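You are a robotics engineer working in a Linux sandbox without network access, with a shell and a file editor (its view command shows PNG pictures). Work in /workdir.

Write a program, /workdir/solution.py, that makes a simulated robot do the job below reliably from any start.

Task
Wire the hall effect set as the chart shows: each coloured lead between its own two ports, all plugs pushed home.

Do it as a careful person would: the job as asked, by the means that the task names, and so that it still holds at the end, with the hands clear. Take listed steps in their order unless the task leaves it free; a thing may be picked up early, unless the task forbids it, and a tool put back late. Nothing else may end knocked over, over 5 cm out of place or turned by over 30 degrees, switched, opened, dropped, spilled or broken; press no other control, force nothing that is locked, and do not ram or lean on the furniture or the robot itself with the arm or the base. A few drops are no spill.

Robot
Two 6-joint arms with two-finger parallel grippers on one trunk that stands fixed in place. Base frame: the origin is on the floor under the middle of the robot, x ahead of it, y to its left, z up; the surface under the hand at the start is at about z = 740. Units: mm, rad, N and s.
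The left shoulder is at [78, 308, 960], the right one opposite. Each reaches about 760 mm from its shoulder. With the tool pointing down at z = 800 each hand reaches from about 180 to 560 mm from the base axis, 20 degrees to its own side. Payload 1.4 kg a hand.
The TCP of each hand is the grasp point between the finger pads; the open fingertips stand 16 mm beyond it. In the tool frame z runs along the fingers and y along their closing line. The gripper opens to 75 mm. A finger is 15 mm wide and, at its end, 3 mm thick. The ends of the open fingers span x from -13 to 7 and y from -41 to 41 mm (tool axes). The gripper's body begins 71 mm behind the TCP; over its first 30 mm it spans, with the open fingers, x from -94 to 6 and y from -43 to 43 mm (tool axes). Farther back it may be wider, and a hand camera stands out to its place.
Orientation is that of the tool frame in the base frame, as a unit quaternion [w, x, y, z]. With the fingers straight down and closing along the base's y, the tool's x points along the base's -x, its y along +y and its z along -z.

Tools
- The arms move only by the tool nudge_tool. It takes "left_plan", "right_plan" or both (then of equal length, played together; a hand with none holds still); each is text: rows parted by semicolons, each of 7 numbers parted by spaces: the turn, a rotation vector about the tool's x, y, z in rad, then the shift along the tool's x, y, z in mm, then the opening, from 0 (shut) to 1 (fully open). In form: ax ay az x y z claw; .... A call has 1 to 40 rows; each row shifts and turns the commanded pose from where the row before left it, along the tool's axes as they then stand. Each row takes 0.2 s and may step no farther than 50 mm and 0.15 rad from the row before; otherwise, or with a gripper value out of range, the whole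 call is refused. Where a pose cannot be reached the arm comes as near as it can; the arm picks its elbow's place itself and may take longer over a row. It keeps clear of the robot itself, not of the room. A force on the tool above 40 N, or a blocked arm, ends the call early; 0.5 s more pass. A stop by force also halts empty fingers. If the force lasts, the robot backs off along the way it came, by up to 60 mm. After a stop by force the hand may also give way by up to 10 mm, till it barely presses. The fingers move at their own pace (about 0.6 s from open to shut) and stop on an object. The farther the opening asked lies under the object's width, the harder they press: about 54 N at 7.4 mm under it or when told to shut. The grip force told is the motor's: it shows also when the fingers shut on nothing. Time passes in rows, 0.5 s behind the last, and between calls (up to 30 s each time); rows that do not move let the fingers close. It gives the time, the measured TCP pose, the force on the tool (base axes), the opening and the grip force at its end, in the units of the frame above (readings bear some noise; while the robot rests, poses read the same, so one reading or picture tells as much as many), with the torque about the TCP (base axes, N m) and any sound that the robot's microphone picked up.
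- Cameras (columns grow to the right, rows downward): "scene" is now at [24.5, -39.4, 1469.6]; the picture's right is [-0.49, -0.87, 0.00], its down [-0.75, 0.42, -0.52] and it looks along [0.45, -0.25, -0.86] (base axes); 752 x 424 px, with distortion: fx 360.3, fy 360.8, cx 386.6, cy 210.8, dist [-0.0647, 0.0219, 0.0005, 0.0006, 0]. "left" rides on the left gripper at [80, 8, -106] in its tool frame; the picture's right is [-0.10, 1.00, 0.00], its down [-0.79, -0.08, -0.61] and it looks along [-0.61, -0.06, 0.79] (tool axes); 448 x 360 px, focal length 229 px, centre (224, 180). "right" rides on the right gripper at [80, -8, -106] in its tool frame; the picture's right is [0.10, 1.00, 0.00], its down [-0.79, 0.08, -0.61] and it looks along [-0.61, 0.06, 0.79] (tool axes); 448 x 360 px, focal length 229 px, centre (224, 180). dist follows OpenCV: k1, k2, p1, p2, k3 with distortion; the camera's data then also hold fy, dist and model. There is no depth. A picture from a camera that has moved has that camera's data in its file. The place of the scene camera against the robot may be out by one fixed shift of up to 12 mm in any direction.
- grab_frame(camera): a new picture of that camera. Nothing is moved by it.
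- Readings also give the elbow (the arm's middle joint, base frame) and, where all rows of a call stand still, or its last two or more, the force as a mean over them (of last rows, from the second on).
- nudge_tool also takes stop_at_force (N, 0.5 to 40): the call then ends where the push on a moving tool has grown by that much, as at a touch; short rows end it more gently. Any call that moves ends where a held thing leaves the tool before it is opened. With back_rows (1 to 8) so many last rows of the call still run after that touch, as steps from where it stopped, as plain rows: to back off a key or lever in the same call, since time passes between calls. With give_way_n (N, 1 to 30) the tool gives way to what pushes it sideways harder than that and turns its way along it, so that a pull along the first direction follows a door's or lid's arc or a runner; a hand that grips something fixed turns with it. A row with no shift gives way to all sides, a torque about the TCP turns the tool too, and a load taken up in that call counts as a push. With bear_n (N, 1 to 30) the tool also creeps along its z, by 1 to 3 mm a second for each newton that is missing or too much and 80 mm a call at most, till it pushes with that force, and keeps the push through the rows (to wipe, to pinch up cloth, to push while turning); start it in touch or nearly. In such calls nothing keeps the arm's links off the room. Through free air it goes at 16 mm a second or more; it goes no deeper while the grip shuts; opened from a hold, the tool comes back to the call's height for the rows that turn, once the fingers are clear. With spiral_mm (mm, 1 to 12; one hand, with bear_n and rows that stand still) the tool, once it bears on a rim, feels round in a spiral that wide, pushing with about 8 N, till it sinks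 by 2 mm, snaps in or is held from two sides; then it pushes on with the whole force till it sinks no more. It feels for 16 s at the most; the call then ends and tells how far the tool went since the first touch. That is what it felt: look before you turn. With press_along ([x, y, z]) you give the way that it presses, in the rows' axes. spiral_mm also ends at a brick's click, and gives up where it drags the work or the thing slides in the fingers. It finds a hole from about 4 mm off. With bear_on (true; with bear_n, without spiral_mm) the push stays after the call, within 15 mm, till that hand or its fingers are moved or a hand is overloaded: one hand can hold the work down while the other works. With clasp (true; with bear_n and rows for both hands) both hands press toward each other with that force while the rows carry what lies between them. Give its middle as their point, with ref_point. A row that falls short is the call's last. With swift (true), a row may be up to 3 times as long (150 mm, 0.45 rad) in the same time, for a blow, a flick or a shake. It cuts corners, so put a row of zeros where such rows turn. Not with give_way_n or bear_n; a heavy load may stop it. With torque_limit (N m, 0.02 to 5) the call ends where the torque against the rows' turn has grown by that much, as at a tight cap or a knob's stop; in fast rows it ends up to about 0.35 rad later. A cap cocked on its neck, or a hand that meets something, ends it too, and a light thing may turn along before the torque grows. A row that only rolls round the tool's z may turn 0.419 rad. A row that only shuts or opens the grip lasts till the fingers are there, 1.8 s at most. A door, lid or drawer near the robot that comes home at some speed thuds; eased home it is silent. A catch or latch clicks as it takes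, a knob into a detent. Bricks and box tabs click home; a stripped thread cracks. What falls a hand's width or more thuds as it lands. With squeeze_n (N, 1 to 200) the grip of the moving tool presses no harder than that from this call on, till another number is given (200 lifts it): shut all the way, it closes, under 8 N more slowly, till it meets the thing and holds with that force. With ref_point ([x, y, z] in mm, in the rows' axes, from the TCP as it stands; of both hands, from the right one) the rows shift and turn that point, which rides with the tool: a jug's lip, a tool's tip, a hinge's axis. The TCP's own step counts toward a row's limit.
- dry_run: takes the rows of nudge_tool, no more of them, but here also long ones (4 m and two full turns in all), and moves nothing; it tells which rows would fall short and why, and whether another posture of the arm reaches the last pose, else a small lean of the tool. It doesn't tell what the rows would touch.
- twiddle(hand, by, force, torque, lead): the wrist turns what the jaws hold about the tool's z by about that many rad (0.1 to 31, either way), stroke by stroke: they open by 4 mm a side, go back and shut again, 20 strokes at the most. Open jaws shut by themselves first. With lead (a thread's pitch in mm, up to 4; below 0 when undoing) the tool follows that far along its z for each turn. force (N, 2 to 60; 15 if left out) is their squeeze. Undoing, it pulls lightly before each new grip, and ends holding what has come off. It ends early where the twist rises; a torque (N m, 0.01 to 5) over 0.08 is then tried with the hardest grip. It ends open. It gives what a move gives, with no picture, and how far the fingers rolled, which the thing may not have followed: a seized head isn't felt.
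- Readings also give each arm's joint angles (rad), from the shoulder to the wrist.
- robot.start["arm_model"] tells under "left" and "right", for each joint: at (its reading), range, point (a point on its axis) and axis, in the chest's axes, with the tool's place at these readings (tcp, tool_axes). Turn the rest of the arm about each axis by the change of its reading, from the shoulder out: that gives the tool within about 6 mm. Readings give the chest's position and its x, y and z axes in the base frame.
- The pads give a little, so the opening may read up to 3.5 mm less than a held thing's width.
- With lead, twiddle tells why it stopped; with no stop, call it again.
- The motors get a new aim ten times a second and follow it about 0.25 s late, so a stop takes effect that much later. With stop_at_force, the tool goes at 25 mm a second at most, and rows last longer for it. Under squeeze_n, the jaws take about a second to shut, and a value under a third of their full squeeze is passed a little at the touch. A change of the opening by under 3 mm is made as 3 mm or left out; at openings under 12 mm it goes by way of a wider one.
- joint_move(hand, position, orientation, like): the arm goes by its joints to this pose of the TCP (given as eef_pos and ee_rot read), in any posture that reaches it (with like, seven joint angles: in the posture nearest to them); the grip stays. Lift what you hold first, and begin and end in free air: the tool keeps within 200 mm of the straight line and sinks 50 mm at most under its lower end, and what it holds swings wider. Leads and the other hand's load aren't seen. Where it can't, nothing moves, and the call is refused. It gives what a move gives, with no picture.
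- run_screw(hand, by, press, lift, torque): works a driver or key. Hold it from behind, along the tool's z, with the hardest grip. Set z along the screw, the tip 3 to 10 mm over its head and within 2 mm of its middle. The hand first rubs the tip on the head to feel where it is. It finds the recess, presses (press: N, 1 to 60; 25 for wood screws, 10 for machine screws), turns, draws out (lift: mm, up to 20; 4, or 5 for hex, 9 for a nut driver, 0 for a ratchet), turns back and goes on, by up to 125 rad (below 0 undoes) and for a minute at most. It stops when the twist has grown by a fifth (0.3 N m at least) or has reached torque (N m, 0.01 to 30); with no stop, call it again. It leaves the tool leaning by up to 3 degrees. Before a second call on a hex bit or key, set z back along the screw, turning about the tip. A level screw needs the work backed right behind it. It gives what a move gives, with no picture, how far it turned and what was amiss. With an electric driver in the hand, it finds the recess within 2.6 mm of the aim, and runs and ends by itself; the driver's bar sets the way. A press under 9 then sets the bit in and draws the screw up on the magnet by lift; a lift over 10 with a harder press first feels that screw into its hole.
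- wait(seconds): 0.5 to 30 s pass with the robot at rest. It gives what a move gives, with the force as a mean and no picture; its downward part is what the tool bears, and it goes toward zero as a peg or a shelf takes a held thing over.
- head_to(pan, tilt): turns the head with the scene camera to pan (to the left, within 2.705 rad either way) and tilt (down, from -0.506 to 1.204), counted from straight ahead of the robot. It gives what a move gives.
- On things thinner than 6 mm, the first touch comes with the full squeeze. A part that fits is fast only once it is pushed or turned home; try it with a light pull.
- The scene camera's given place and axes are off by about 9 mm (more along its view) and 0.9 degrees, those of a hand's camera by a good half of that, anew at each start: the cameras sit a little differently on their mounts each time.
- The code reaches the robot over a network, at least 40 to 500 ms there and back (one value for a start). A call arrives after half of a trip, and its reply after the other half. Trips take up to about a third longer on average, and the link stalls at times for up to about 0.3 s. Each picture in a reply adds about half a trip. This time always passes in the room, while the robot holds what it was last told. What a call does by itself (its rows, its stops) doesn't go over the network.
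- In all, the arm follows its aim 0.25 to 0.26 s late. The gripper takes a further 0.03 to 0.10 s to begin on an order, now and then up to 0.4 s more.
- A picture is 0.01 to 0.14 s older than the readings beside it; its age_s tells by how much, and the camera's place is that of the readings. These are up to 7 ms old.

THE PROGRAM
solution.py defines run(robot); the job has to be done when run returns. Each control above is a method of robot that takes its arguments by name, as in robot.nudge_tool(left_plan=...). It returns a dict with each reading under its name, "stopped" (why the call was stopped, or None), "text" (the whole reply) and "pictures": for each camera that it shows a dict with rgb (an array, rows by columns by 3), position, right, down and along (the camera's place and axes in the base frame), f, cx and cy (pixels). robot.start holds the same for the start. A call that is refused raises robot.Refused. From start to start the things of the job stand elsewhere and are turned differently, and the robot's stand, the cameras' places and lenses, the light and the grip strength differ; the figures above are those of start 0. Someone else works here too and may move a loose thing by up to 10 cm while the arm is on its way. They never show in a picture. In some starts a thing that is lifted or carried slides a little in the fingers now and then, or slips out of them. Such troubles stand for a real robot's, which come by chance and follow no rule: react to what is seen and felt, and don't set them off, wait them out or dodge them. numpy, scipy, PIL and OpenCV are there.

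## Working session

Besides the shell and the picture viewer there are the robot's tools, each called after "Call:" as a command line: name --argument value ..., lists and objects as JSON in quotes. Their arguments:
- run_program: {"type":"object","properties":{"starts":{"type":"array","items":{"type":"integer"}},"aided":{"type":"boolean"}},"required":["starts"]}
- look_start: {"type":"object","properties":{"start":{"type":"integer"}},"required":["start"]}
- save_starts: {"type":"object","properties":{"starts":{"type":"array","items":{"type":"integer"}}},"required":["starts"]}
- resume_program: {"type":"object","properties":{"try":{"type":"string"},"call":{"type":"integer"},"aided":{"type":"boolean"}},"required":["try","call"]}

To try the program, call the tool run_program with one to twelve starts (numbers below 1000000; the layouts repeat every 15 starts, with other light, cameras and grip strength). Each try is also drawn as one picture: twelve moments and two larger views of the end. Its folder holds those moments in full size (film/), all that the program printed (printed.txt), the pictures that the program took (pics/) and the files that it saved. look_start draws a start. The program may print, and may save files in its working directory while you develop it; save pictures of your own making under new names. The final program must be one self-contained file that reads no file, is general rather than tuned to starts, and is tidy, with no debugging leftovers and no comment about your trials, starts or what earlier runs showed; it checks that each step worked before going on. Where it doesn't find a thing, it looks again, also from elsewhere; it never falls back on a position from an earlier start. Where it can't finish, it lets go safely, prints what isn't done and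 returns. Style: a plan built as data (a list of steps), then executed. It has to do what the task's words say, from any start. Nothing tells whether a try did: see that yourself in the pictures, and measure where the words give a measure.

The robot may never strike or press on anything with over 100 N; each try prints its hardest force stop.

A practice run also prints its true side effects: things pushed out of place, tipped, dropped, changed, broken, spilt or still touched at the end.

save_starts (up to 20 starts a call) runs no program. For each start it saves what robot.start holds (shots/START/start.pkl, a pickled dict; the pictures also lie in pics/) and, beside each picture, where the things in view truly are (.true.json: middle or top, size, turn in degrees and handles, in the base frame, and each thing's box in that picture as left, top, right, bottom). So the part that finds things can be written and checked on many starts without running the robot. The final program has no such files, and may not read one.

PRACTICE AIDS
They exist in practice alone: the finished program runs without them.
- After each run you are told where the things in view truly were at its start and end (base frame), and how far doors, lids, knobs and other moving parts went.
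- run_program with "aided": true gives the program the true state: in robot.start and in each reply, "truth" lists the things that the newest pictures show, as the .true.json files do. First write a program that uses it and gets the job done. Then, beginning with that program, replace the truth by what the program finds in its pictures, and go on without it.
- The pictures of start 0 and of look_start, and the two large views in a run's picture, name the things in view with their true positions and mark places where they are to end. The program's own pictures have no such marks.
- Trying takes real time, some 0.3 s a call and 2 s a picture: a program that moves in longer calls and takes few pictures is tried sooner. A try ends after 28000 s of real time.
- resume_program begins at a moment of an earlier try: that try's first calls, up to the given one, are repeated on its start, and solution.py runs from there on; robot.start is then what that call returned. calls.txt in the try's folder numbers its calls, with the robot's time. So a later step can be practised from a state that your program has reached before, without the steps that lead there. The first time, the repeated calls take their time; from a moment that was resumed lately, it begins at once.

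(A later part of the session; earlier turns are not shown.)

```bash
cd /workdir && cat src/e_arm.py src/f_plan.py
```

```text
# ---------------------------------------------------------------- the arms

JOINTS = [0, 1, 3, 4, 5, 6]                                            # places of the real joints in the readings
STIFFNESS = np.array([80e3, 80e3, 80e3, 10e3, 10e3, 10e3])             # N mm / rad
FRICTION_LAG = np.array([0.007, 0.026, 0.019, 0.026, 0.018, 0.016])    # rad, first guess of what a joint trails by
JOINT_TOLERANCE = np.array([0.0008, 0.001, 0.001, 0.002, 0.002, 0.006])
JOINT_MARGIN = np.array([0.1, 0.1, 0.1, 0.14, 0.14, 0.16])
STRAIGHT_ELBOW = 0.62                                                  # rad, the elbow is kept more bent than this
FULL_OPENING = 75.0
OFFSET, GAIN, PLAY, LOCAL, MOUNT, BENCH = (slice(k, k + 6) for k in range(0, 36, 6))
ERROR_SPREAD = np.r_[[0.025, 0.04, 0.04, 0.06, 0.06, 0.06], [0.025] * 6, [0.0015] * 6,
                     [0.002, 0.0015, 0.0015, 0.003, 0.003, 0.003], [4, 4, 4, 0.007, 0.007, 0.007], [22, 18, 3, 0.001, 0.001, 0.018]]


class Trouble(Exception):
    """A step did not work out; the message says what was seen or felt."""


class Chain:
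    """Kinematics of one arm in the base frame."""

    def __init__(self, model, chest):
        self.axes = np.array([unit(model["axis"][j]) for j in JOINTS])
        self.points = np.array([model["point"][j] for j in JOINTS]) + chest
        self.zero = np.array([model["at"][j] for j in JOINTS])
        u, _, vt = np.linalg.svd(np.array(model["tool_axes"]).T)
        self.tool = pose(np.array(model["tcp"]) + chest, u @ vt)
        self.low, self.high = np.array([model["range"][j] for j in JOINTS]).T

    def frames(self, q):
        """Tool pose, joint axes and points on them."""
        rotation, shift = np.eye(3), np.zeros(3)
        axes, points = np.empty((6, 3)), np.empty((6, 3))
        for j in range(6):
            axes[j], points[j] = rotation @ self.axes[j], rotation @ self.points[j] + shift
            rotation = rotation @ turn(self.axes[j] * (q[j] - self.zero[j]))
            shift = points[j] - rotation @ self.points[j]
        return pose(shift, rotation) @ self.tool, axes, points

    def forward(self, q):
        return self.frames(q)[0]

    def jacobian(self, q):
        tool, axes, points = self.frames(q)
        return tool, np.vstack([np.cross(axes, tool[:3, 3] - points).T, axes.T])

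    def solve(self, target, q):
        """Joint angles for a pose, in the posture of q; None where they would come near a limit."""
        q = np.array(q, float)
        for _ in range(18):
            tool, jacobian = self.jacobian(q)
            step = np.linalg.lstsq(jacobian, difference(target, tool), rcond=None)[0]
            size = np.abs(step).max()
            q += step * min(1.0, 0.5 / max(size, 1e-9))
            q[2] = max(q[2], STRAIGHT_ELBOW)
            if size < 1e-4:
                return q if np.all((q > self.low + JOINT_MARGIN) & (q < self.high - JOINT_MARGIN)) else None
        return None


class Calibration:
    """A Kalman filter over what makes an arm's readings differ from where it is on the bench.

    Each joint has an offset, a gain error, some play, and a local error that fades as the arm travels.
    """

    def __init__(self, chain, camera, middle):
        self.chain, self.camera, self.middle = chain, camera, middle
        self.bench = np.eye(4)
        self.errors = np.zeros(len(ERROR_SPREAD))
        self.errors[PLAY] = 0.002
        self.doubt = np.diag(ERROR_SPREAD ** 2)

    def joints(self, errors, q, taken_up):
        return q + errors[OFFSET] + errors[LOCAL] + errors[GAIN] * (q - self.middle) - errors[PLAY] * taken_up

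    def reading(self, joints, taken_up):
        errors = self.errors
        return (joints - errors[OFFSET] - errors[LOCAL] + errors[GAIN] * self.middle + errors[PLAY] * taken_up) / (1 + errors[GAIN])

    def bench_pose(self, errors):
        return self.bench @ small_pose(errors[BENCH])

    def tool(self, errors, q, taken_up):
        return inverse(self.bench_pose(errors)) @ self.chain.forward(self.joints(errors, q, taken_up))

    def mount(self, errors):
        return self.camera @ small_pose(errors[MOUNT])

    def travel(self, angle):
        kept = np.ones(len(self.errors))
        kept[LOCAL] = math.exp(-angle / 0.5)
        self.errors = self.errors * kept
        self.doubt = self.doubt * np.outer(kept, kept) + np.diag(ERROR_SPREAD ** 2 * (1 - kept ** 2))

    def spread(self, measure):
        """Standard deviations of a function of the errors."""
        root = np.linalg.cholesky(self.doubt)
        value = measure(self.errors)
        return np.linalg.norm([(measure(self.errors + 0.01 * column) - value) * 100 for column in root.T], axis=0)

    def learn(self, misfit, limit=5.0):
        """Takes in a measurement, given as its misfit in standard deviations, unless it is too far from all that is known."""
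        root = np.linalg.cholesky(self.doubt)
        fit = least_squares(lambda z: np.r_[z, misfit(self.errors + root @ z)], np.zeros(len(root)), method="lm", max_nfev=400)
        count = len(fit.fun) - len(root)
        if 2 * fit.cost > limit ** 2 + 2 * count:
            return False
        self.errors = self.errors + root @ fit.x
        self.doubt = root @ np.linalg.inv(fit.jac.T @ fit.jac) @ root.T
        return True


class Arm:
    """One arm, steered in the bench frame, with its errors and its friction made up for joint by joint."""

    def __init__(self, robot, side):
        self.robot, self.side, self.outward = robot, side, 1 if side == "left" else -1
        self.chain = Chain(robot.start["arm_model"][side], np.round(robot.start["chest position"]))
        self.sounds, self.sockets, self.other = [], {}, None
        self.read(robot.start)
        self.command, self.opening = self.q.copy(), FULL_OPENING
        self.lag = {1: FRICTION_LAG.copy(), -1: -FRICTION_LAG}
        self.middle = self.chain.solve(pose([430, self.outward * 170, 800], hand_rotation(0, 0.5)), [0.3, 0.4, 1.9, 0.4, 1.6, 0])
        self.parked = self.chain.solve(pose([230, self.outward * 480, 980], hand_rotation(self.outward * 0.6, 0)), self.middle)
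        camera = inverse(self.chain.forward(self.q)) @ camera_pose(robot.start["pictures"][side])
        self.calibration = Calibration(self.chain, camera, self.middle)

    # where the arm is

    def read(self, reply):
        """Takes in the readings; the tool's pose is read more finely than the joints, so it refines them."""
        self.reply = reply
        self.sounds += [line for line in reply["text"].splitlines() if line.startswith("heard")]
        q = np.array(reply[self.side + "_joint angles"])[JOINTS]
        tool, jacobian = self.chain.jacobian(q)
        read = pose(reply[self.side + "_eef_pos"], from_quaternion(reply[self.side + "_ee_rot"]))
        weights = np.array([10, 10, 10, 1000, 1000, 1000.0])
        rows = np.vstack([jacobian * weights[:, None], np.eye(6) * 1200])
        self.q = q + np.linalg.lstsq(rows, np.r_[difference(read, tool) * weights, np.zeros(6)], rcond=None)[0]
        self.width = reply[self.side + "_grip_width"]

    @property
    def taken_up(self):
        """To which side each joint's play is taken up."""
        return np.clip((self.command - self.q) / FRICTION_LAG * 2, -1, 1)

    @property
    def joints(self):
        return self.calibration.joints(self.calibration.errors, self.q, self.taken_up)

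    @property
    def tool(self):
        return self.calibration.tool(self.calibration.errors, self.q, self.taken_up)

    @property
    def mount(self):
        return self.calibration.mount(self.calibration.errors)

    @property
    def bench(self):
        return self.calibration.bench_pose(self.calibration.errors)

    def solve(self, tool, near=None):
        return self.chain.solve(self.bench @ tool, self.middle if near is None else near)

    # commands

    def rows(self, commands, longest=1.0):
        """Rows of nudge_tool that lead the commanded pose through these joint angles."""
        rows, last = [], self.chain.forward(self.command)
        for command in commands:
            start, goal = last, self.chain.forward(command)
            step = difference(goal, start) / longest
            count = max(1, math.ceil(max(np.linalg.norm(step[:3]) / 48, np.linalg.norm(step[3:]) / 0.145)))
            for k in range(1, count + 1):
                following = between(start, goal, k / count)
                local = inverse(last) @ following
                numbers = [*turn_vector(local[:3, :3]), *local[:3, 3], self.opening / FULL_OPENING]
                rows.append(" ".join(f"{n:.6f}" for n in numbers))
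                last = following
        return rows

    def play(self, commands):
        """Runs the commands; where the robot cuts them short, takes up its command anew and raises Trouble."""
        commands = [np.clip(c, self.chain.low + 0.005, self.chain.high - 0.005) for c in commands]
        rows, before = self.rows(commands), self.q
        for first in range(0, len(rows), 40):
            self.read(self.robot.nudge_tool(**{self.side + "_plan": ";".join(rows[first:first + 40])}))
            amiss = self.reply["stopped"] or next((line for line in self.reply["text"].splitlines() if "out of reach" in line), None)
            if amiss:
                self.hold_here()
                raise Trouble(f"{self.side} arm: {amiss}")
        self.command = commands[-1]
        self.calibration.travel(np.linalg.norm(self.q - before))

    def has_heard(self, word):
        return any(word in sound for sound in self.sounds)

    def hold_here(self):
        """Makes the pose where the arm is its commanded pose; the robot does the same to the other arm."""
        tool = self.chain.forward(self.q)
        self.command = self.q.copy()
        try:
            self.read(self.robot.joint_move(hand=self.side, position=[float(v) for v in tool[:3, 3]],
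                                            orientation=to_quaternion(tool[:3, :3]),
                                            like=self.reply[self.side + "_joint angles"]))
        except self.robot.Refused as refusal:
            print(f"{self.side} arm: {refusal}")
        self.other.read(self.reply)
        self.other.command = self.other.q.copy()

    def lead(self, path):
        """Commands that make the joints follow a path, each ahead of it by its lag, and the way each joint goes last."""
        commands, command, expected, ways = [], self.command.copy(), self.joints, np.zeros(6, int)
        for joints in path:
            moving = np.abs(joints - expected) > JOINT_TOLERANCE
            ways = np.where(moving, np.sign(joints - expected), ways)
            command = np.where(moving, self.command_for(joints, ways), command)
            expected = np.where(moving, joints, expected)
            commands.append(command)
        return commands, ways

    def command_for(self, joints, ways):
        return self.calibration.reading(joints, ways) + np.where(ways > 0, self.lag[1], self.lag[-1]) * np.abs(ways)

    def follow(self, path, rest=1):
        """Follows a path of joint angles; where it comes to rest, the joints' lags are learnt anew."""
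        before = self.q
        commands, ways = self.lead(path)
        self.play(commands + commands[-1:] * rest)
        if rest:
            for way in (1, -1):
                seen = way * np.clip(way * (self.command - self.q), 0.3 * FRICTION_LAG, 2 * FRICTION_LAG)
                moved = (ways == way) & (way * (self.q - before) > 0.004) & (way * (path[-1] - path[len(path) // 2]) >= 0)
                self.lag[way] = np.where(moved, 0.4 * self.lag[way] + 0.6 * seen, self.lag[way])

    def route(self, waypoints, start=None):
        """Joint angles along straight lines through waypoints (poses or joint angles); None if one is out of reach."""
        path = [self.joints if start is None else start]
        for waypoint in waypoints:
            first, last = path[-1], waypoint if waypoint.ndim == 1 else self.solve(waypoint)
            if last is None:
                return None
            ends = self.chain.forward(first), self.chain.forward(last)
            count = math.ceil(np.linalg.norm(difference(*ends)[:3]) / 70)
            for share in np.arange(1, count) / max(count, 1):
                plain = first + (last - first) * share
                straight = self.chain.solve(pose(between(*ends, share)[:3, 3], self.chain.forward(plain)[:3, :3]), plain)
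                path.append(plain if straight is None or np.abs(straight - plain).max() > 0.6 else straight)
            path.append(last)

    def timed(self, path, speed):
        """A path cut into rows, eased in and out; speed is the top speed in mm a second."""
        tools = [self.chain.forward(joints) for joints in path]
        steps = [difference(b, a) for a, b in zip(tools, tools[1:])]
        lengths = np.r_[0, np.cumsum([max(np.linalg.norm(s[:3]), 330 * np.linalg.norm(s[3:]), 1e-6) for s in steps])]
        count = math.ceil(lengths[-1] / (speed * 0.2)) + 2
        pace = np.minimum(np.minimum(np.arange(1, count + 1) / 2, np.arange(count, 0, -1) / 3), 1)
        along = np.cumsum(pace) / pace.sum() * lengths[-1]
        return np.stack([np.interp(along, lengths, angles) for angles in np.transpose(path)], axis=1)

    def move(self, *waypoints, speed=220.0, rest=1):
        path = self.route(waypoints)
        if path is None:
            raise Trouble(f"{self.side} arm cannot reach {np.round(waypoints[-1][:3, 3])}")
        self.follow(self.timed(path, speed), rest)

    def can_move(self, *waypoints):
        """Whether the waypoints are in reach, with the arm clear of the robot itself."""
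        path = self.route(waypoints)
        if path is None:
            return False
        readings = [self.calibration.reading(joints, 0) for joints in path[1::-(-len(path) // 30)]] + [self.calibration.reading(path[-1], 0)]
        return "fall short" not in self.robot.dry_run(**{self.side + "_plan": ";".join(self.rows(readings, 20))})["text"]

    def press(self, tools, way, force, point):
        """Goes through poses against a contact at a point of the tool, pushing with force N along way."""
        way, joints, ways, commands = self.bench[:3, :3] @ way, self.joints, self.taken_up, []
        for tool in tools:
            last, joints = joints, self.solve(tool, joints)
            if joints is None:
                raise Trouble(f"{self.side} arm is at the end of its reach")
            frame, jacobian = self.chain.jacobian(joints)
            motion = np.linalg.solve(jacobian, np.r_[way, 0, 0, 0]) + (joints - last if commands else 0)
            ways = np.where(np.abs(motion) > 2e-4, np.sign(motion), ways)
            load = jacobian.T @ np.r_[way, np.cross(frame[:3, :3] @ point, way)] * force / STIFFNESS
            commands.append(self.command_for(joints, ways) + load)
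        self.play(commands * 2 if len(commands) == 1 else commands)

    def relax(self):
        """Eases off any push."""
        self.play([self.command + (self.q - self.command) * share for share in (0.4, 0.75, 1.0)])

    def grip(self, opening):
        """Works the fingers; a jolt as they meet something halts them, so then they are told again."""
        self.opening = opening
        try:
            self.play([self.command] * 2)
        except Trouble:
            self.play([self.command] * 2)

    def learn_table(self, q, taken_up):
        """Refines the calibration by readings at which the fingertips stood on the table."""
        self.calibration.learn(lambda errors: apply(self.calibration.tool(errors, q, taken_up), FINGER_TIP * [1, 0, 1])[2:] / 1.2, 3.0)

    # looking

    def look(self, open_ports, empty=True):
        """A picture of the hand's camera in the bench frame; the sockets and fingertips in it refine the calibration."""
        calibration, q, taken_up = self.calibration, self.q, self.taken_up
        view = View(self.robot.grab_frame(camera=self.side)["pictures"][self.side], self.mount)

        def camera(errors):
            return calibration.tool(errors, q, taken_up) @ calibration.mount(errors)

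        if empty:
            spread = calibration.spread(lambda errors: view.moved(calibration.mount(errors)).project(FINGER_TIP)).max()
            tips = find_fingertips(view, self.width, int(min(4 + 3 * spread, 22)))
            points = np.array([on_finger(FINGER_TIP, self.width, way) for way in tips])
            if tips:
                calibration.learn(lambda errors: (view.moved(calibration.mount(errors)).project(points) - list(tips.values())).ravel() / 0.7)
        hidden = hand_mask(view.moved(self.mount), self.width)
        view = view.moved(camera(calibration.errors))
        ahead = view.frame[:3, 3] * [0, 1, 0] + UP * PORT_HEIGHT
        doubt = 0.015 + 3.5 * calibration.spread(lambda errors: unit(apply(inverse(camera(errors)), ahead))).max()
        steps = int(calibration.spread(lambda errors: camera(errors)[:1, 3])[0] / 7)
        self.sockets = max((find_sockets(view.moved(shifted(view.frame, AHEAD * 17 * step)), hidden, open_ports, doubt)
                            for step in sorted(range(-steps, steps + 1), key=abs)), key=len)
        ports, pixels = list(self.sockets), list(self.sockets.values())
        enough = len(ports) >= (1 if doubt < 0.06 else 2 if doubt < 0.12 else 4) and (doubt < 0.12 or len(set(ON_STAGE[ports])) == 2)
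        if not (enough and calibration.learn(lambda errors: (view.moved(camera(errors)).project(PORTS[ports]) - pixels).ravel() / 0.6)):
            self.sockets = {}
        return view.moved(camera(calibration.errors)), hidden


# ---------------------------------------------------------------- choosing grips and places

BEST_TILT, PLUG_TILTS, CORD_TILTS = 0.5, (0.5, 0.6, 0.4, 0.7, 0.3), (0.25, 0.45)
PIN = AHEAD * PIN_TIP
PIN_DEPTH = PIN_TIP - SLEEVE_END
DROOP = 1.0                   # mm by which a plug sinks in the fingers once it is lifted
NEAREST_CAMERA = 196.0        # mm ahead of the trunk's axis that a low hand's camera has to stay


def hand_is_clear(tool, opening, filled, margin=4.0):
    """Whether the hand keeps off the boxes and off the plugs in the filled ports."""
    shares = np.linspace(0, 1, 6)[:, None, None]
    edges = [np.vstack([FINGER_END[:4], FINGER_ROOT[:4]]), np.vstack([FINGER_END[[6, 7, 4, 5]], FINGER_ROOT[[7, 5, 6, 4]]])]
    finger = (edges[0] * shares + edges[1] * (1 - shares)).reshape(-1, 3)
    camera = grid([62, 98], [-24, 24], [-122, -90])
    x, y, z = apply(tool, np.vstack([on_finger(finger, opening, 1), on_finger(finger, opening, -1), PALM, camera])).T
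    boxes = (x > -margin) & (np.abs(y) < ROW_END + margin) & (z < BOX_HEIGHT + margin + 45 * ((np.abs(y) < 25) & (x > 25)))
    plugs = [(np.abs(y - PORTS[port, 1]) < 9) & (x > -75) & (z < PORT_HEIGHT + 9) for port in filled]
    return not (boxes.any() or np.any(plugs))


class Grip:
    """A way for an arm to take a lying plug or cord: from behind, or backward, with the hand on the side of the pin."""

    def __init__(self, arm, piece, tilt, backward=False):
        self.arm, self.piece, self.tilt, self.backward = arm, piece, tilt, backward
        self.aside, self.opening, self.risk = 0.0, 2 * piece.radius + 11, 0.0
        if piece.lead:
            self.along, self.cost = 0.0, 4.5 + 2 * tilt + backward + piece.lead / 70
        else:
            self.along = 5.0 if backward else -11.0 - 15 * max(BEST_TILT - tilt, 0)
            self.cost = 6 * abs(tilt - BEST_TILT) + 1.5 * backward

    def tool(self, raised=0.0):
        """The tool's pose with the fingertips so far over the table."""
        rotation = hand_rotation(self.piece.yaw + math.pi * self.backward, self.tilt)
        x, y, _ = apply(self.piece.frame, [self.along, self.aside, 0])
        return pose([x, y, raised - (rotation @ FINGER_TIP)[2]], rotation)

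    def held(self, tool=None):
        """The piece's pose in the tool frame once the fingers, standing on the table, have closed on it and lifted it."""
        tool = self.tool() if tool is None else shifted(tool, -UP * apply(tool, FINGER_TIP * [1, 0, 1])[2])
        lying = inverse(tool) @ shifted(self.piece.frame, -UP * DROOP)
        axis, side = unit(lying[:3, 0] * [1, 0, 1]), LEFT * np.sign(lying[1, 1])
        return pose(lying[:3, 3] * [1, 0, 1], np.array([axis, side, np.cross(axis, side)]).T)

    def moved_to(self, piece):
        """The grip as it stands when the hand has laid what it holds there."""
        moved = copy.copy(self)
        moved.piece, moved.aside, moved.opening = piece, 0.0, 2 * piece.radius + 9
        return moved

    def is_possible(self, filled):
        arm = self.arm
        if not hand_is_clear(self.tool(), self.opening, filled):
            return False
        joints = [arm.solve(self.tool(raised)) for raised in (-4, 60)]
        if any(q is None for q in joints):
            return False
        self.cost += 3 * max(1.0 - joints[0][2], 0) + 0.5 * abs(joints[0][5])
        return apply(arm.chain.forward(arm.calibration.reading(joints[0], 0)), arm.mount[:3, 3])[0] > NEAREST_CAMERA

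    def avoid(self, view, shares, slop):
        """Shifts and narrows the grip away from other cords; gives the risk of pinching one that remains."""
        alongs, asides, radius = np.arange(-34, 35.0), np.arange(-22, 23.0), self.piece.radius
        points = grid(alongs, asides, [CORD_RADIUS + 0.5 - self.piece.position[2]]).reshape(len(alongs), len(asides), 3)
        around = clutter(view, shares, self.piece, points, slop)
        options = []
        for shift in (0, -3, -6, 3, 7) if self.backward or self.piece.lead else (0, -3, -6):
            forward = (alongs - self.along - shift) * (-1 if self.backward else 1)
            under = np.clip(np.minimum(forward + 2, 12 - forward) / slop + 1, 0, 1)[:, None]
            sides = [min((10 * np.max(around * under * (way * asides > radius) * np.clip((gap + 2 - way * asides) / slop + 1, 0, 1))
                          + 6 * math.exp((radius - gap) / 1.7) + 0.02 * gap, gap) for gap in radius + np.array([2.5, 3.5, 5, 7]))
                     for way in (1, -1)]
            options.append((sides[0][0] + sides[1][0] + 0.1 * abs(shift), shift, sides[0][1], sides[1][1]))
        risk, shift, left, right = min(options)
        self.along, self.aside, self.opening = self.along + shift, (left - right) / 2, left + right
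        return risk + 3 * around[np.abs(alongs) < 14][:, np.abs(asides) < 3].mean(axis=1).max()


def aimed(held, port, roll, depth, shift=(0.0, 0.0), lean=(0.0, 0.0)):
    """The tool's pose with the held plug's pin so deep in a port, the hand rolled about the pin and leant about its tip."""
    return pose(PORTS[port] + [depth, *shift], turn([0, *lean]) @ turn([roll, 0, 0])) @ pose(-PIN) @ inverse(held)


def roll_for(arm, held, port):
    """The roll toward its own side with which an arm reaches a port at ease, and its cost; None if it cannot."""
    options = []
    if not (0.24 < held[2, 0] < 0.74 and hand_is_clear(aimed(held, port, 0, PIN_DEPTH), 11, [], 0.0)):
        return None
    for roll in (0.0, 0.2, 0.4, 0.55):
        joints = arm.solve(aimed(held, port, -arm.outward * roll, PIN_DEPTH + 6))
        if joints is not None and joints[2] > 0.75:
            options.append((4 * roll + 12 * max(1.1 - joints[2], 0), -arm.outward * roll))
    return min(options)[::-1] if options else None


def likeliest_shift(guesses, misses):
    """Where on the box's front to put the pin next, from weighted guesses at the hole's place and the places that were missed."""
    shifts = grid(*[np.arange(-8, 8.1, 0.5)] * 2)
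    belief = sum(weight * (1 + np.sum(((shifts - guess) / [1.3, 1.8]) ** 2, axis=1) / 4) ** -3 for guess, weight in guesses)
    for miss in misses:
        belief *= 1 - 0.9 / (1 + np.exp((np.linalg.norm(shifts - miss, axis=1) - 1.8) / 0.4))
    return shifts[cv2.GaussianBlur(belief.reshape(33, 33), (0, 0), 2.6, borderType=cv2.BORDER_CONSTANT).argmax()]


def laying_path(grip, tail, toward):
    """Tool poses that let the hanging plug down at tail and lay its cord behind it, bending toward a point."""
    arm = grip.arm
    side = math.copysign(1, apply(inverse(tail.frame), toward)[1])
    shoulder = apply(inverse(arm.bench), arm.chain.points[0])
    poses = []
    for height, back, aside, tilt in ((465, 0, 0, 1.2), (420, 0, 0, 1.2), (385, 40, 0, 1.1), (325, 105, 0, 1.0),
                                      (255, 130, 35, 0.8), (175, 100, 90, 0.65)):
        point = apply(tail.frame, [24 - back, side * aside, height - SLEEVE_RADIUS])
        yaw = math.atan2(*(point - shoulder)[1::-1]) * min(height / 420, 1)
        poses.append(pose(point + heading(yaw) * (-45 if grip.backward else 32), hand_rotation(yaw, tilt)))
    return poses


def raising_path(arm, tool):
    """Tool poses that lift a lead straight up from where its plug was taken, as far as the arm reaches."""
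    shoulder = apply(inverse(arm.bench), arm.chain.points[0])
    place = tool[:3, 3] * [1, 1, 0]
    yaw = math.atan2(*(place - shoulder)[1::-1])
    poses = [pose(place + UP * height, hand_rotation(yaw, tilt)) for height, tilt in ((200, 0.7), (340, 0.95), (465, 1.2))]
    return [p for p in poses if arm.solve(p) is not None]


def looking_along(arm, y):
    """The tool's pose with its camera over the plugs at y, looking along the row toward the other arm."""
    rotation = turn(-LEFT * 0.4) @ hand_rotation(-arm.outward * math.pi / 2, 0.45)
    return pose([-16, y, 104] - (rotation @ arm.mount[:3, 3]) * [1, 1, 0], rotation)


def tethered(point, piece, anchors):
    """The nearest point to which a piece of a lead can go without pulling at an end that is plugged in."""
    for anchor in anchors:
        point = anchor + (point - anchor) * min(1.0, (CORD_LENGTH - 25 - piece.lead) / np.linalg.norm(point - anchor))
    return point
```

```bash
cd /workdir && sed -n 1,290p src/g_job.py
```

```text
# ---------------------------------------------------------------- the job

HEAD_TILT = 0.92
CARRY_HEIGHT = 85.0           # of the tool over the table
PIN_WAY = ((-26, 25), (-12, 25), (-7, 0))              # depth and height of a pin that goes over any cord in front of its port
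SEATING_FORCES, PULLING_FORCES = (14, 17, 20, 22, 24), (7, 9, 12, 15, 19)
WIGGLE, WIDE_WIGGLE = (0.028, 0.028), (0.1, 0.03)      # rad, up and down and to the sides
GIVE = 0.33                   # mm by which the readings run ahead of the pin for each newton
SAG = 0.0009                  # rad by which the pin dips for each newton
SAFE_RISK = 4.5
DOUBTFUL_GAP, OPEN_GAP = 0.9, 1.4                      # mm by which a plug is seen to stand out beyond its neighbours
TRIES_FOR_LEAD, TRIES_FOR_PORT, PASSES = 14, 7, 4


class Job:
    """The steps of the wiring, and what is known between them."""

    def __init__(self, robot):
        self.robot = robot
        self.arms = [Arm(robot, side) for side in ("left", "right")]
        self.arms[0].other, self.arms[1].other = self.arms[::-1]
        self.bench = self.chart = self.head = self.seen = None
        self.grip = self.held = None      # the grip at work, and the pose in the tool frame of what it holds
        self.pan, self.order = 0.0, list(COLOURS)
        self.filled = {}                  # the grip and roll for each port whose plug has snapped in
        self.standing = {}                # the same for each port whose plug is in but not yet home
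        self.inspected = set()            # ports that were looked at since a lead was last handled
        self.freed = set()                # leads that were lifted clear of the others
        self.mishaps, self.laid = [], []  # the pieces at which a grip has failed, and the places where plugs were laid

    @property
    def arm(self):
        return self.grip.arm

    def open_ports(self, colour=None):
        return [port for port in (self.chart[colour] if colour else range(len(PORTS))) if port not in self.filled]

    def anchors(self, colour):
        """Where a lead's cord leaves those of its plugs that are home."""
        return [PORTS[port] + AHEAD * (BOOT_END - SLEEVE_END) for port in self.chart[colour] if port in self.filled]

    # looking at the bench

    def park(self):
        """Takes the empty hands up and out of the scene camera's view."""
        for arm in self.arms:
            if np.abs(arm.joints - arm.parked).max() > 0.25:
                low = self.bench is not None and arm.tool[2, 3] < 130
                up = [shifted(arm.tool, UP * (130 - arm.tool[2, 3]) - AHEAD * 20)] if low else []
                arm.move(*(up if arm.route(up) is not None else []), arm.parked, speed=235, rest=0)

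    def scene_views(self):
        """Pictures of the bench in its frame: first the usual one, then with the head turned elsewhere."""
        self.park()
        for pan, tilt in ((0, 0), (0.3, 0.05), (-0.3, 0.05), (0, -0.15), (0, 0.2)):
            wanted = [self.pan + pan, HEAD_TILT + tilt]
            if self.head != wanted:
                self.robot.head_to(pan=wanted[0], tilt=wanted[1])
                self.head = wanted
            view = View(self.robot.grab_frame(camera="scene")["pictures"]["scene"])
            bench, fit = find_bench(view, self.bench)
            if fit > (0.8 if self.bench is None else 0.6):
                yield view.moved(inverse(bench) @ view.frame), bench

    def find_set(self):
        for view, bench in self.scene_views():
            self.chart = read_chart(view)
            if self.chart:
                self.bench, self.pan = bench, math.atan2(bench[1, 3], bench[0, 3])
                for arm in self.arms:
                    arm.calibration.bench = bench
                return
        raise Trouble("the three boxes and their chart are not seen clearly")

    def calibrate(self, arm):
        """Looks at the sockets from poses like those of the work, until the arm knows where it is."""
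        self.park()
        arm.calibration.errors[BENCH] = arm.other.calibration.errors[BENCH]
        out, good, way_in = arm.outward, 0, UP * 60
        for number in range(12):
            back, inner = max(-170, 365 - arm.bench[0, 3]), out * 20 - arm.bench[1, 3]
            x, y, z, yaw, tilt, roll, opening = [
                (back, out * 156, 110, 0, 0.8, 0, 75), (back + 30, inner + out * 40, 80, -out * 0.3, 0.7, 0, 75),
                (back, inner, 65, out * 0.5, 0.45, 0, 24), (-80, inner + out * 20, 65, 0, 0.5, out * 0.4, 12),
                (-80, out * 270, 65, 0, 0.55, 0, 24), (back, out * 300, 65, -out * 0.6, 0.45, 0, 24)][number % 6]
            tool = pose([x, y, z], turn([-roll, 0, 0]) @ hand_rotation(yaw, tilt))
            if number >= 6 and good >= 4:
                return
            if (good or z > 70) and arm.can_move(shifted(tool, way_in), tool):
                arm.opening = opening
                arm.move(shifted(tool, way_in), tool)
                arm.look(self.open_ports())
                good, way_in = good + (len(arm.sockets) >= 3), UP * 0
        if good < 3:
            raise Trouble(f"the {arm.side} hand's camera does not find the sockets")

    def failures(self, piece):
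        return sum(other.colour == piece.colour and np.linalg.norm(other.position - piece.position) < 20 for other in self.mishaps)

    def survey(self, colour):
        """Surveys the table, also from elsewhere while no plug of a colour is seen; gives the pieces by which its lead can be taken."""
        plugs, surveys = [], []
        for view, _ in self.scene_views():
            surveys.append(Survey(view))
            plugs = sorted(surveys[-1].plugs(colour), key=lambda plug: 0.12 * self.failures(plug) - plug.score)
            if plugs:
                break
        if not surveys:
            raise Trouble("the three boxes are not seen")
        self.seen, plugs = surveys[-1 if plugs else 0], plugs[:len(self.open_ports(colour))]
        return plugs + self.seen.cords(colour, plugs, self.anchors(colour))

    # choosing

    def grips(self, pieces):
        """All ways to take one of the pieces, the best first."""
        found = []
        for piece, arm, backward in itertools.product(pieces, self.arms, (False, True)):
            for tilt in CORD_TILTS if piece.lead else PLUG_TILTS:
                grip = Grip(arm, piece, tilt, backward)
                if grip.is_possible(self.filled):
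                    grip.risk = copy.copy(grip).avoid(self.seen.view, self.seen.shares, 3.0) + 5 * self.failures(piece)
                    grip.cost += grip.risk + 8 * max(0.7 - piece.score, 0)
                    found.append(grip)
        return sorted(found, key=lambda grip: grip.cost)

    def deliveries(self, grips, ports):
        """Pairs of a grip and a port that its arm can take the plug to, the best first."""
        found = []
        for grip, port in itertools.product(grips, ports):
            reach = None if grip.backward or grip.piece.lead else roll_for(grip.arm, grip.held(), port)
            if reach:
                found.append((grip.cost + reach[1] + np.linalg.norm(PORTS[port] - grip.piece.position) / 150, grip, port))
        return [(grip, port) for _, grip, port in sorted(found, key=lambda option: option[0])]

    def places(self, colour, port, allowed):
        """Free places, the best first, from which an arm could take a plug to a port."""
        distance = np.mean([arm.bench[0, 3] for arm in self.arms])
        options = grid(np.arange(max(365 - distance, MAT_FRONT + 70), -104, 15.0), np.arange(-360, 361, 15.0), [0, -0.45, 0.45, -1, 1])
        points = np.c_[options[:, :2], [SLEEVE_RADIUS] * len(options)]
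        ahead = yaw_rotations(options[:, 2])[:, :, 0]
        costs = (sum(self.seen.crowding(colour, points + ahead * along) * weight for along, weight in ((-22, 10), (-6, 22), (12, 10)))
                 + np.linalg.norm(points - PORTS[port], axis=1) / 200 + np.abs(options[:, 2])
                 + np.maximum(395 - distance - options[:, 0], 0) / 40 + np.maximum(options[:, 0] + 135, 0) / 30
                 + sum(0.6 * (np.linalg.norm(points - place.position, axis=1) < 35) for place in self.laid if place.colour == colour))
        takers = [(arm, tilt) for arm in self.arms for tilt in (0.5, 0.6)
                  if roll_for(arm, Grip(arm, Plug(colour, points[0], 0), tilt).held(), port)]
        for k in np.argsort(costs)[:len(costs) // 2]:
            place = Plug(colour, points[k], options[k, 2])
            if allowed(place) and any(Grip(arm, Plug(colour, points[k] - LEFT * arm.outward * 30 + AHEAD * 10, place.yaw), tilt)
                                      .is_possible(self.filled) for arm, tilt in takers):
                yield place

    def settings_down(self, grip, port):
        """The grip as it would stand with its plug laid at one free place or another, the best first.

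        A cord that is held too near its plugged end for any of them is taken toward them as far as it goes.
        """
        piece, anchors = grip.piece, self.anchors(grip.piece.colour)

        def at(place):
            laid = piece.laid(place)
            return grip.moved_to(laid.at(tethered(laid.position, laid, anchors)))

        def allowed(place, short):
            down = at(place)
            return (np.linalg.norm((down.piece.plug().position - place.position)[:2]) < short
                    and np.linalg.norm(down.piece.position - piece.position) > 25 and down.is_possible(self.filled))
        for short in (15, 300) if piece.lead else (1,):
            yield from map(at, self.places(piece.colour, port, lambda place: allowed(place, short)))

    def plan_lift(self, grip, ports):
        """Actions that lift a lead clear by one plug, lay the other where it can be taken, and deliver or set down the first."""
        colour, arm = grip.piece.colour, grip.arm
        port = next((port for _, port in self.deliveries([grip], ports)), None)
        if port is None:
            port, other = sorted(ports, key=lambda p: -arm.outward * PORTS[p, 1])
            ends = [(down.piece.position, (self.set_down, down)) for down in itertools.islice(self.settings_down(grip, port), 0, 30, 6)]
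        else:
            other = next(p for p in ports if p != port)
            ends = [(PORTS[port], (self.insert, port))]
        for end, last in ends:
            def allowed(place):
                offset = apply(inverse(place.frame), end)
                return (abs(offset[1]) > 70 and np.linalg.norm(offset) < 280 and abs(place.yaw) < 0.5
                        and all(arm.solve(tool) is not None for tool in laying_path(grip, place, end)))
            for tail in itertools.islice(self.places(colour, other, allowed), 0, 40, 4):
                path = laying_path(grip, tail, end)
                if arm.can_move(*path):
                    return [(self.pick, grip), (self.lift_out, path), last]
        return None

    def plan_shift(self, grip, ports):
        """Actions that bring a plug, held by itself or by its cord, to where it can be taken to its port."""
        port = min(ports, key=lambda port: np.linalg.norm(PORTS[port] - grip.piece.position))
        for down in itertools.islice(self.settings_down(grip, port), 0, 16, 4):
            if grip.arm.can_move(down.tool(120), down.tool()):
                return [(self.pick, grip), (self.draw_out if grip.piece.lead else self.set_down, down)]
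        return None

    def next_actions(self, colour):
        """What to do next for a lead, as a list of actions with their arguments."""
        ports = self.open_ports(colour)
        for port in set(ports) & set(self.standing):
            return [(self.reseat, port)]
        grips = self.grips(self.survey(colour))
        direct = self.deliveries(grips, ports)
        choices = [(grip, port) for grip, port in direct if grip.risk < SAFE_RISK]
        if len(ports) == 2:
            both = [(a, p) for a, p in choices if any(b.piece is not a.piece and q != p for b, q in choices)]
            far = any(np.linalg.norm(PORTS[port] - grip.piece.position) > 260 for grip, port in both[:1])
            tangled = far or self.seen.touches(colour, filter(self.anchors, COLOURS))
            choices = (both or choices) if colour in self.freed else ([] if tangled else both)
        for grip, port in choices[:6]:
            if grip.arm.can_move(grip.tool(120), grip.tool()):
                return [(self.pick, grip), (self.insert, port)]
        served = dict(reversed(direct))
        for grip in sorted(grips, key=lambda grip: grip.cost - 1.5 * (grip in served))[:16]:
            if grip.arm.can_move(grip.tool(120), grip.tool()):
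                if len(ports) == 1 and grip in served:
                    return [(self.pick, grip), (self.insert, served[grip])]
                actions = len(ports) == 2 and not grip.piece.lead and self.plan_lift(grip, ports) or self.plan_shift(grip, ports)
                if actions:
                    return actions
        raise Trouble(f"no hand can take the {colour} lead" if grips else f"no part of the {colour} lead is seen within reach")

    # handling a lead

    def pick(self, grip):
        """Takes a lying plug or cord: looks at it from above, sets the fingertips on the table beside it, and closes."""
        self.grip, self.held, self.inspected = grip, None, set()
        arm, expected, daring = grip.arm, grip.piece, SAFE_RISK + 4 * self.failures(grip.piece)
        self.mishaps.append(expected)
        arm.opening = 25.0
        arm.move(grip.tool(120), grip.tool(50))
        view, hidden = arm.look(self.open_ports())
        shares = table_shares(view, 61, hidden)
        seen = expected.seen_in(view, shares[expected.colour])
        if seen is None:
            self.mishaps.append(expected)
            raise Trouble(f"the {expected} is not there")
        grip.piece = seen
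        grip.risk = grip.avoid(view, shares, 2.0)
        if grip.risk > daring:
            raise Trouble(f"the {grip.piece} lies too close to another cord")
        if not grip.is_possible(self.filled):
            raise Trouble(f"the {grip.piece} cannot be taken as it lies")
        arm.opening = grip.opening
        arm.move(shifted(grip.tool(32), -heading(grip.piece.yaw + math.pi * grip.backward) * 3), grip.tool(15), speed=120)
        self.touch_table(grip)
        touch, self.held = (arm.q, arm.taken_up), grip.held(arm.tool)
        arm.grip(0)
        width = arm.width
        if not expected.widths[0] < width < expected.widths[1]:
            arm.grip(grip.opening)
            raise Trouble(f"the fingers closed to {width} mm on the {grip.piece}")
        arm.learn_table(*touch)
        arm.move(shifted(arm.tool, UP * 22), speed=100, rest=0)
        self.mishaps.pop()

    def touch_table(self, grip):
        self.arm.move(grip.tool(2), speed=50, rest=0)
        with contextlib.suppress(Trouble):
            self.arm.press([grip.tool()], -UP, 2.5, FINGER_TIP * [1, 0, 1])

    def is_holding(self):
        return self.held is not None and self.arm.opening == 0 and self.arm.width > self.grip.piece.widths[0] / 2

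    def bring(self, *waypoints, speed, rest=1):
        """Moves what the hand holds, and checks that it is still there and that no cord holds the hand back."""
        self.arm.move(*waypoints, speed=speed, rest=rest)
        if not self.is_holding():
            raise Trouble(f"the {self.grip.piece.name} has left the fingers")
        short = np.linalg.norm(difference(self.arm.tool, waypoints[-1])[:3])
        if short > 14:
            raise Trouble(f"the hand is held back by {short:.0f} mm")

    def rising(self):
        """The waypoint, if one is needed, that takes the hand up over the other leads.

        A plug also goes backward and dips its pin, so that a cord which lies on the pin slides off.
        """
        tool, options = self.arm.tool, ((25, 0.45), (25, 0), (0, 0))
        for back, dip in options[2 if self.grip.piece.lead else self.grip.backward:] if tool[2, 3] < CARRY_HEIGHT else []:
            up = tool @ self.held @ pose(-AHEAD * back, turn(LEFT * dip)) @ inverse(self.held)
            up[2, 3] = CARRY_HEIGHT
            if hand_is_clear(up, 11, []) and self.arm.can_move(up):
                return [up]
```

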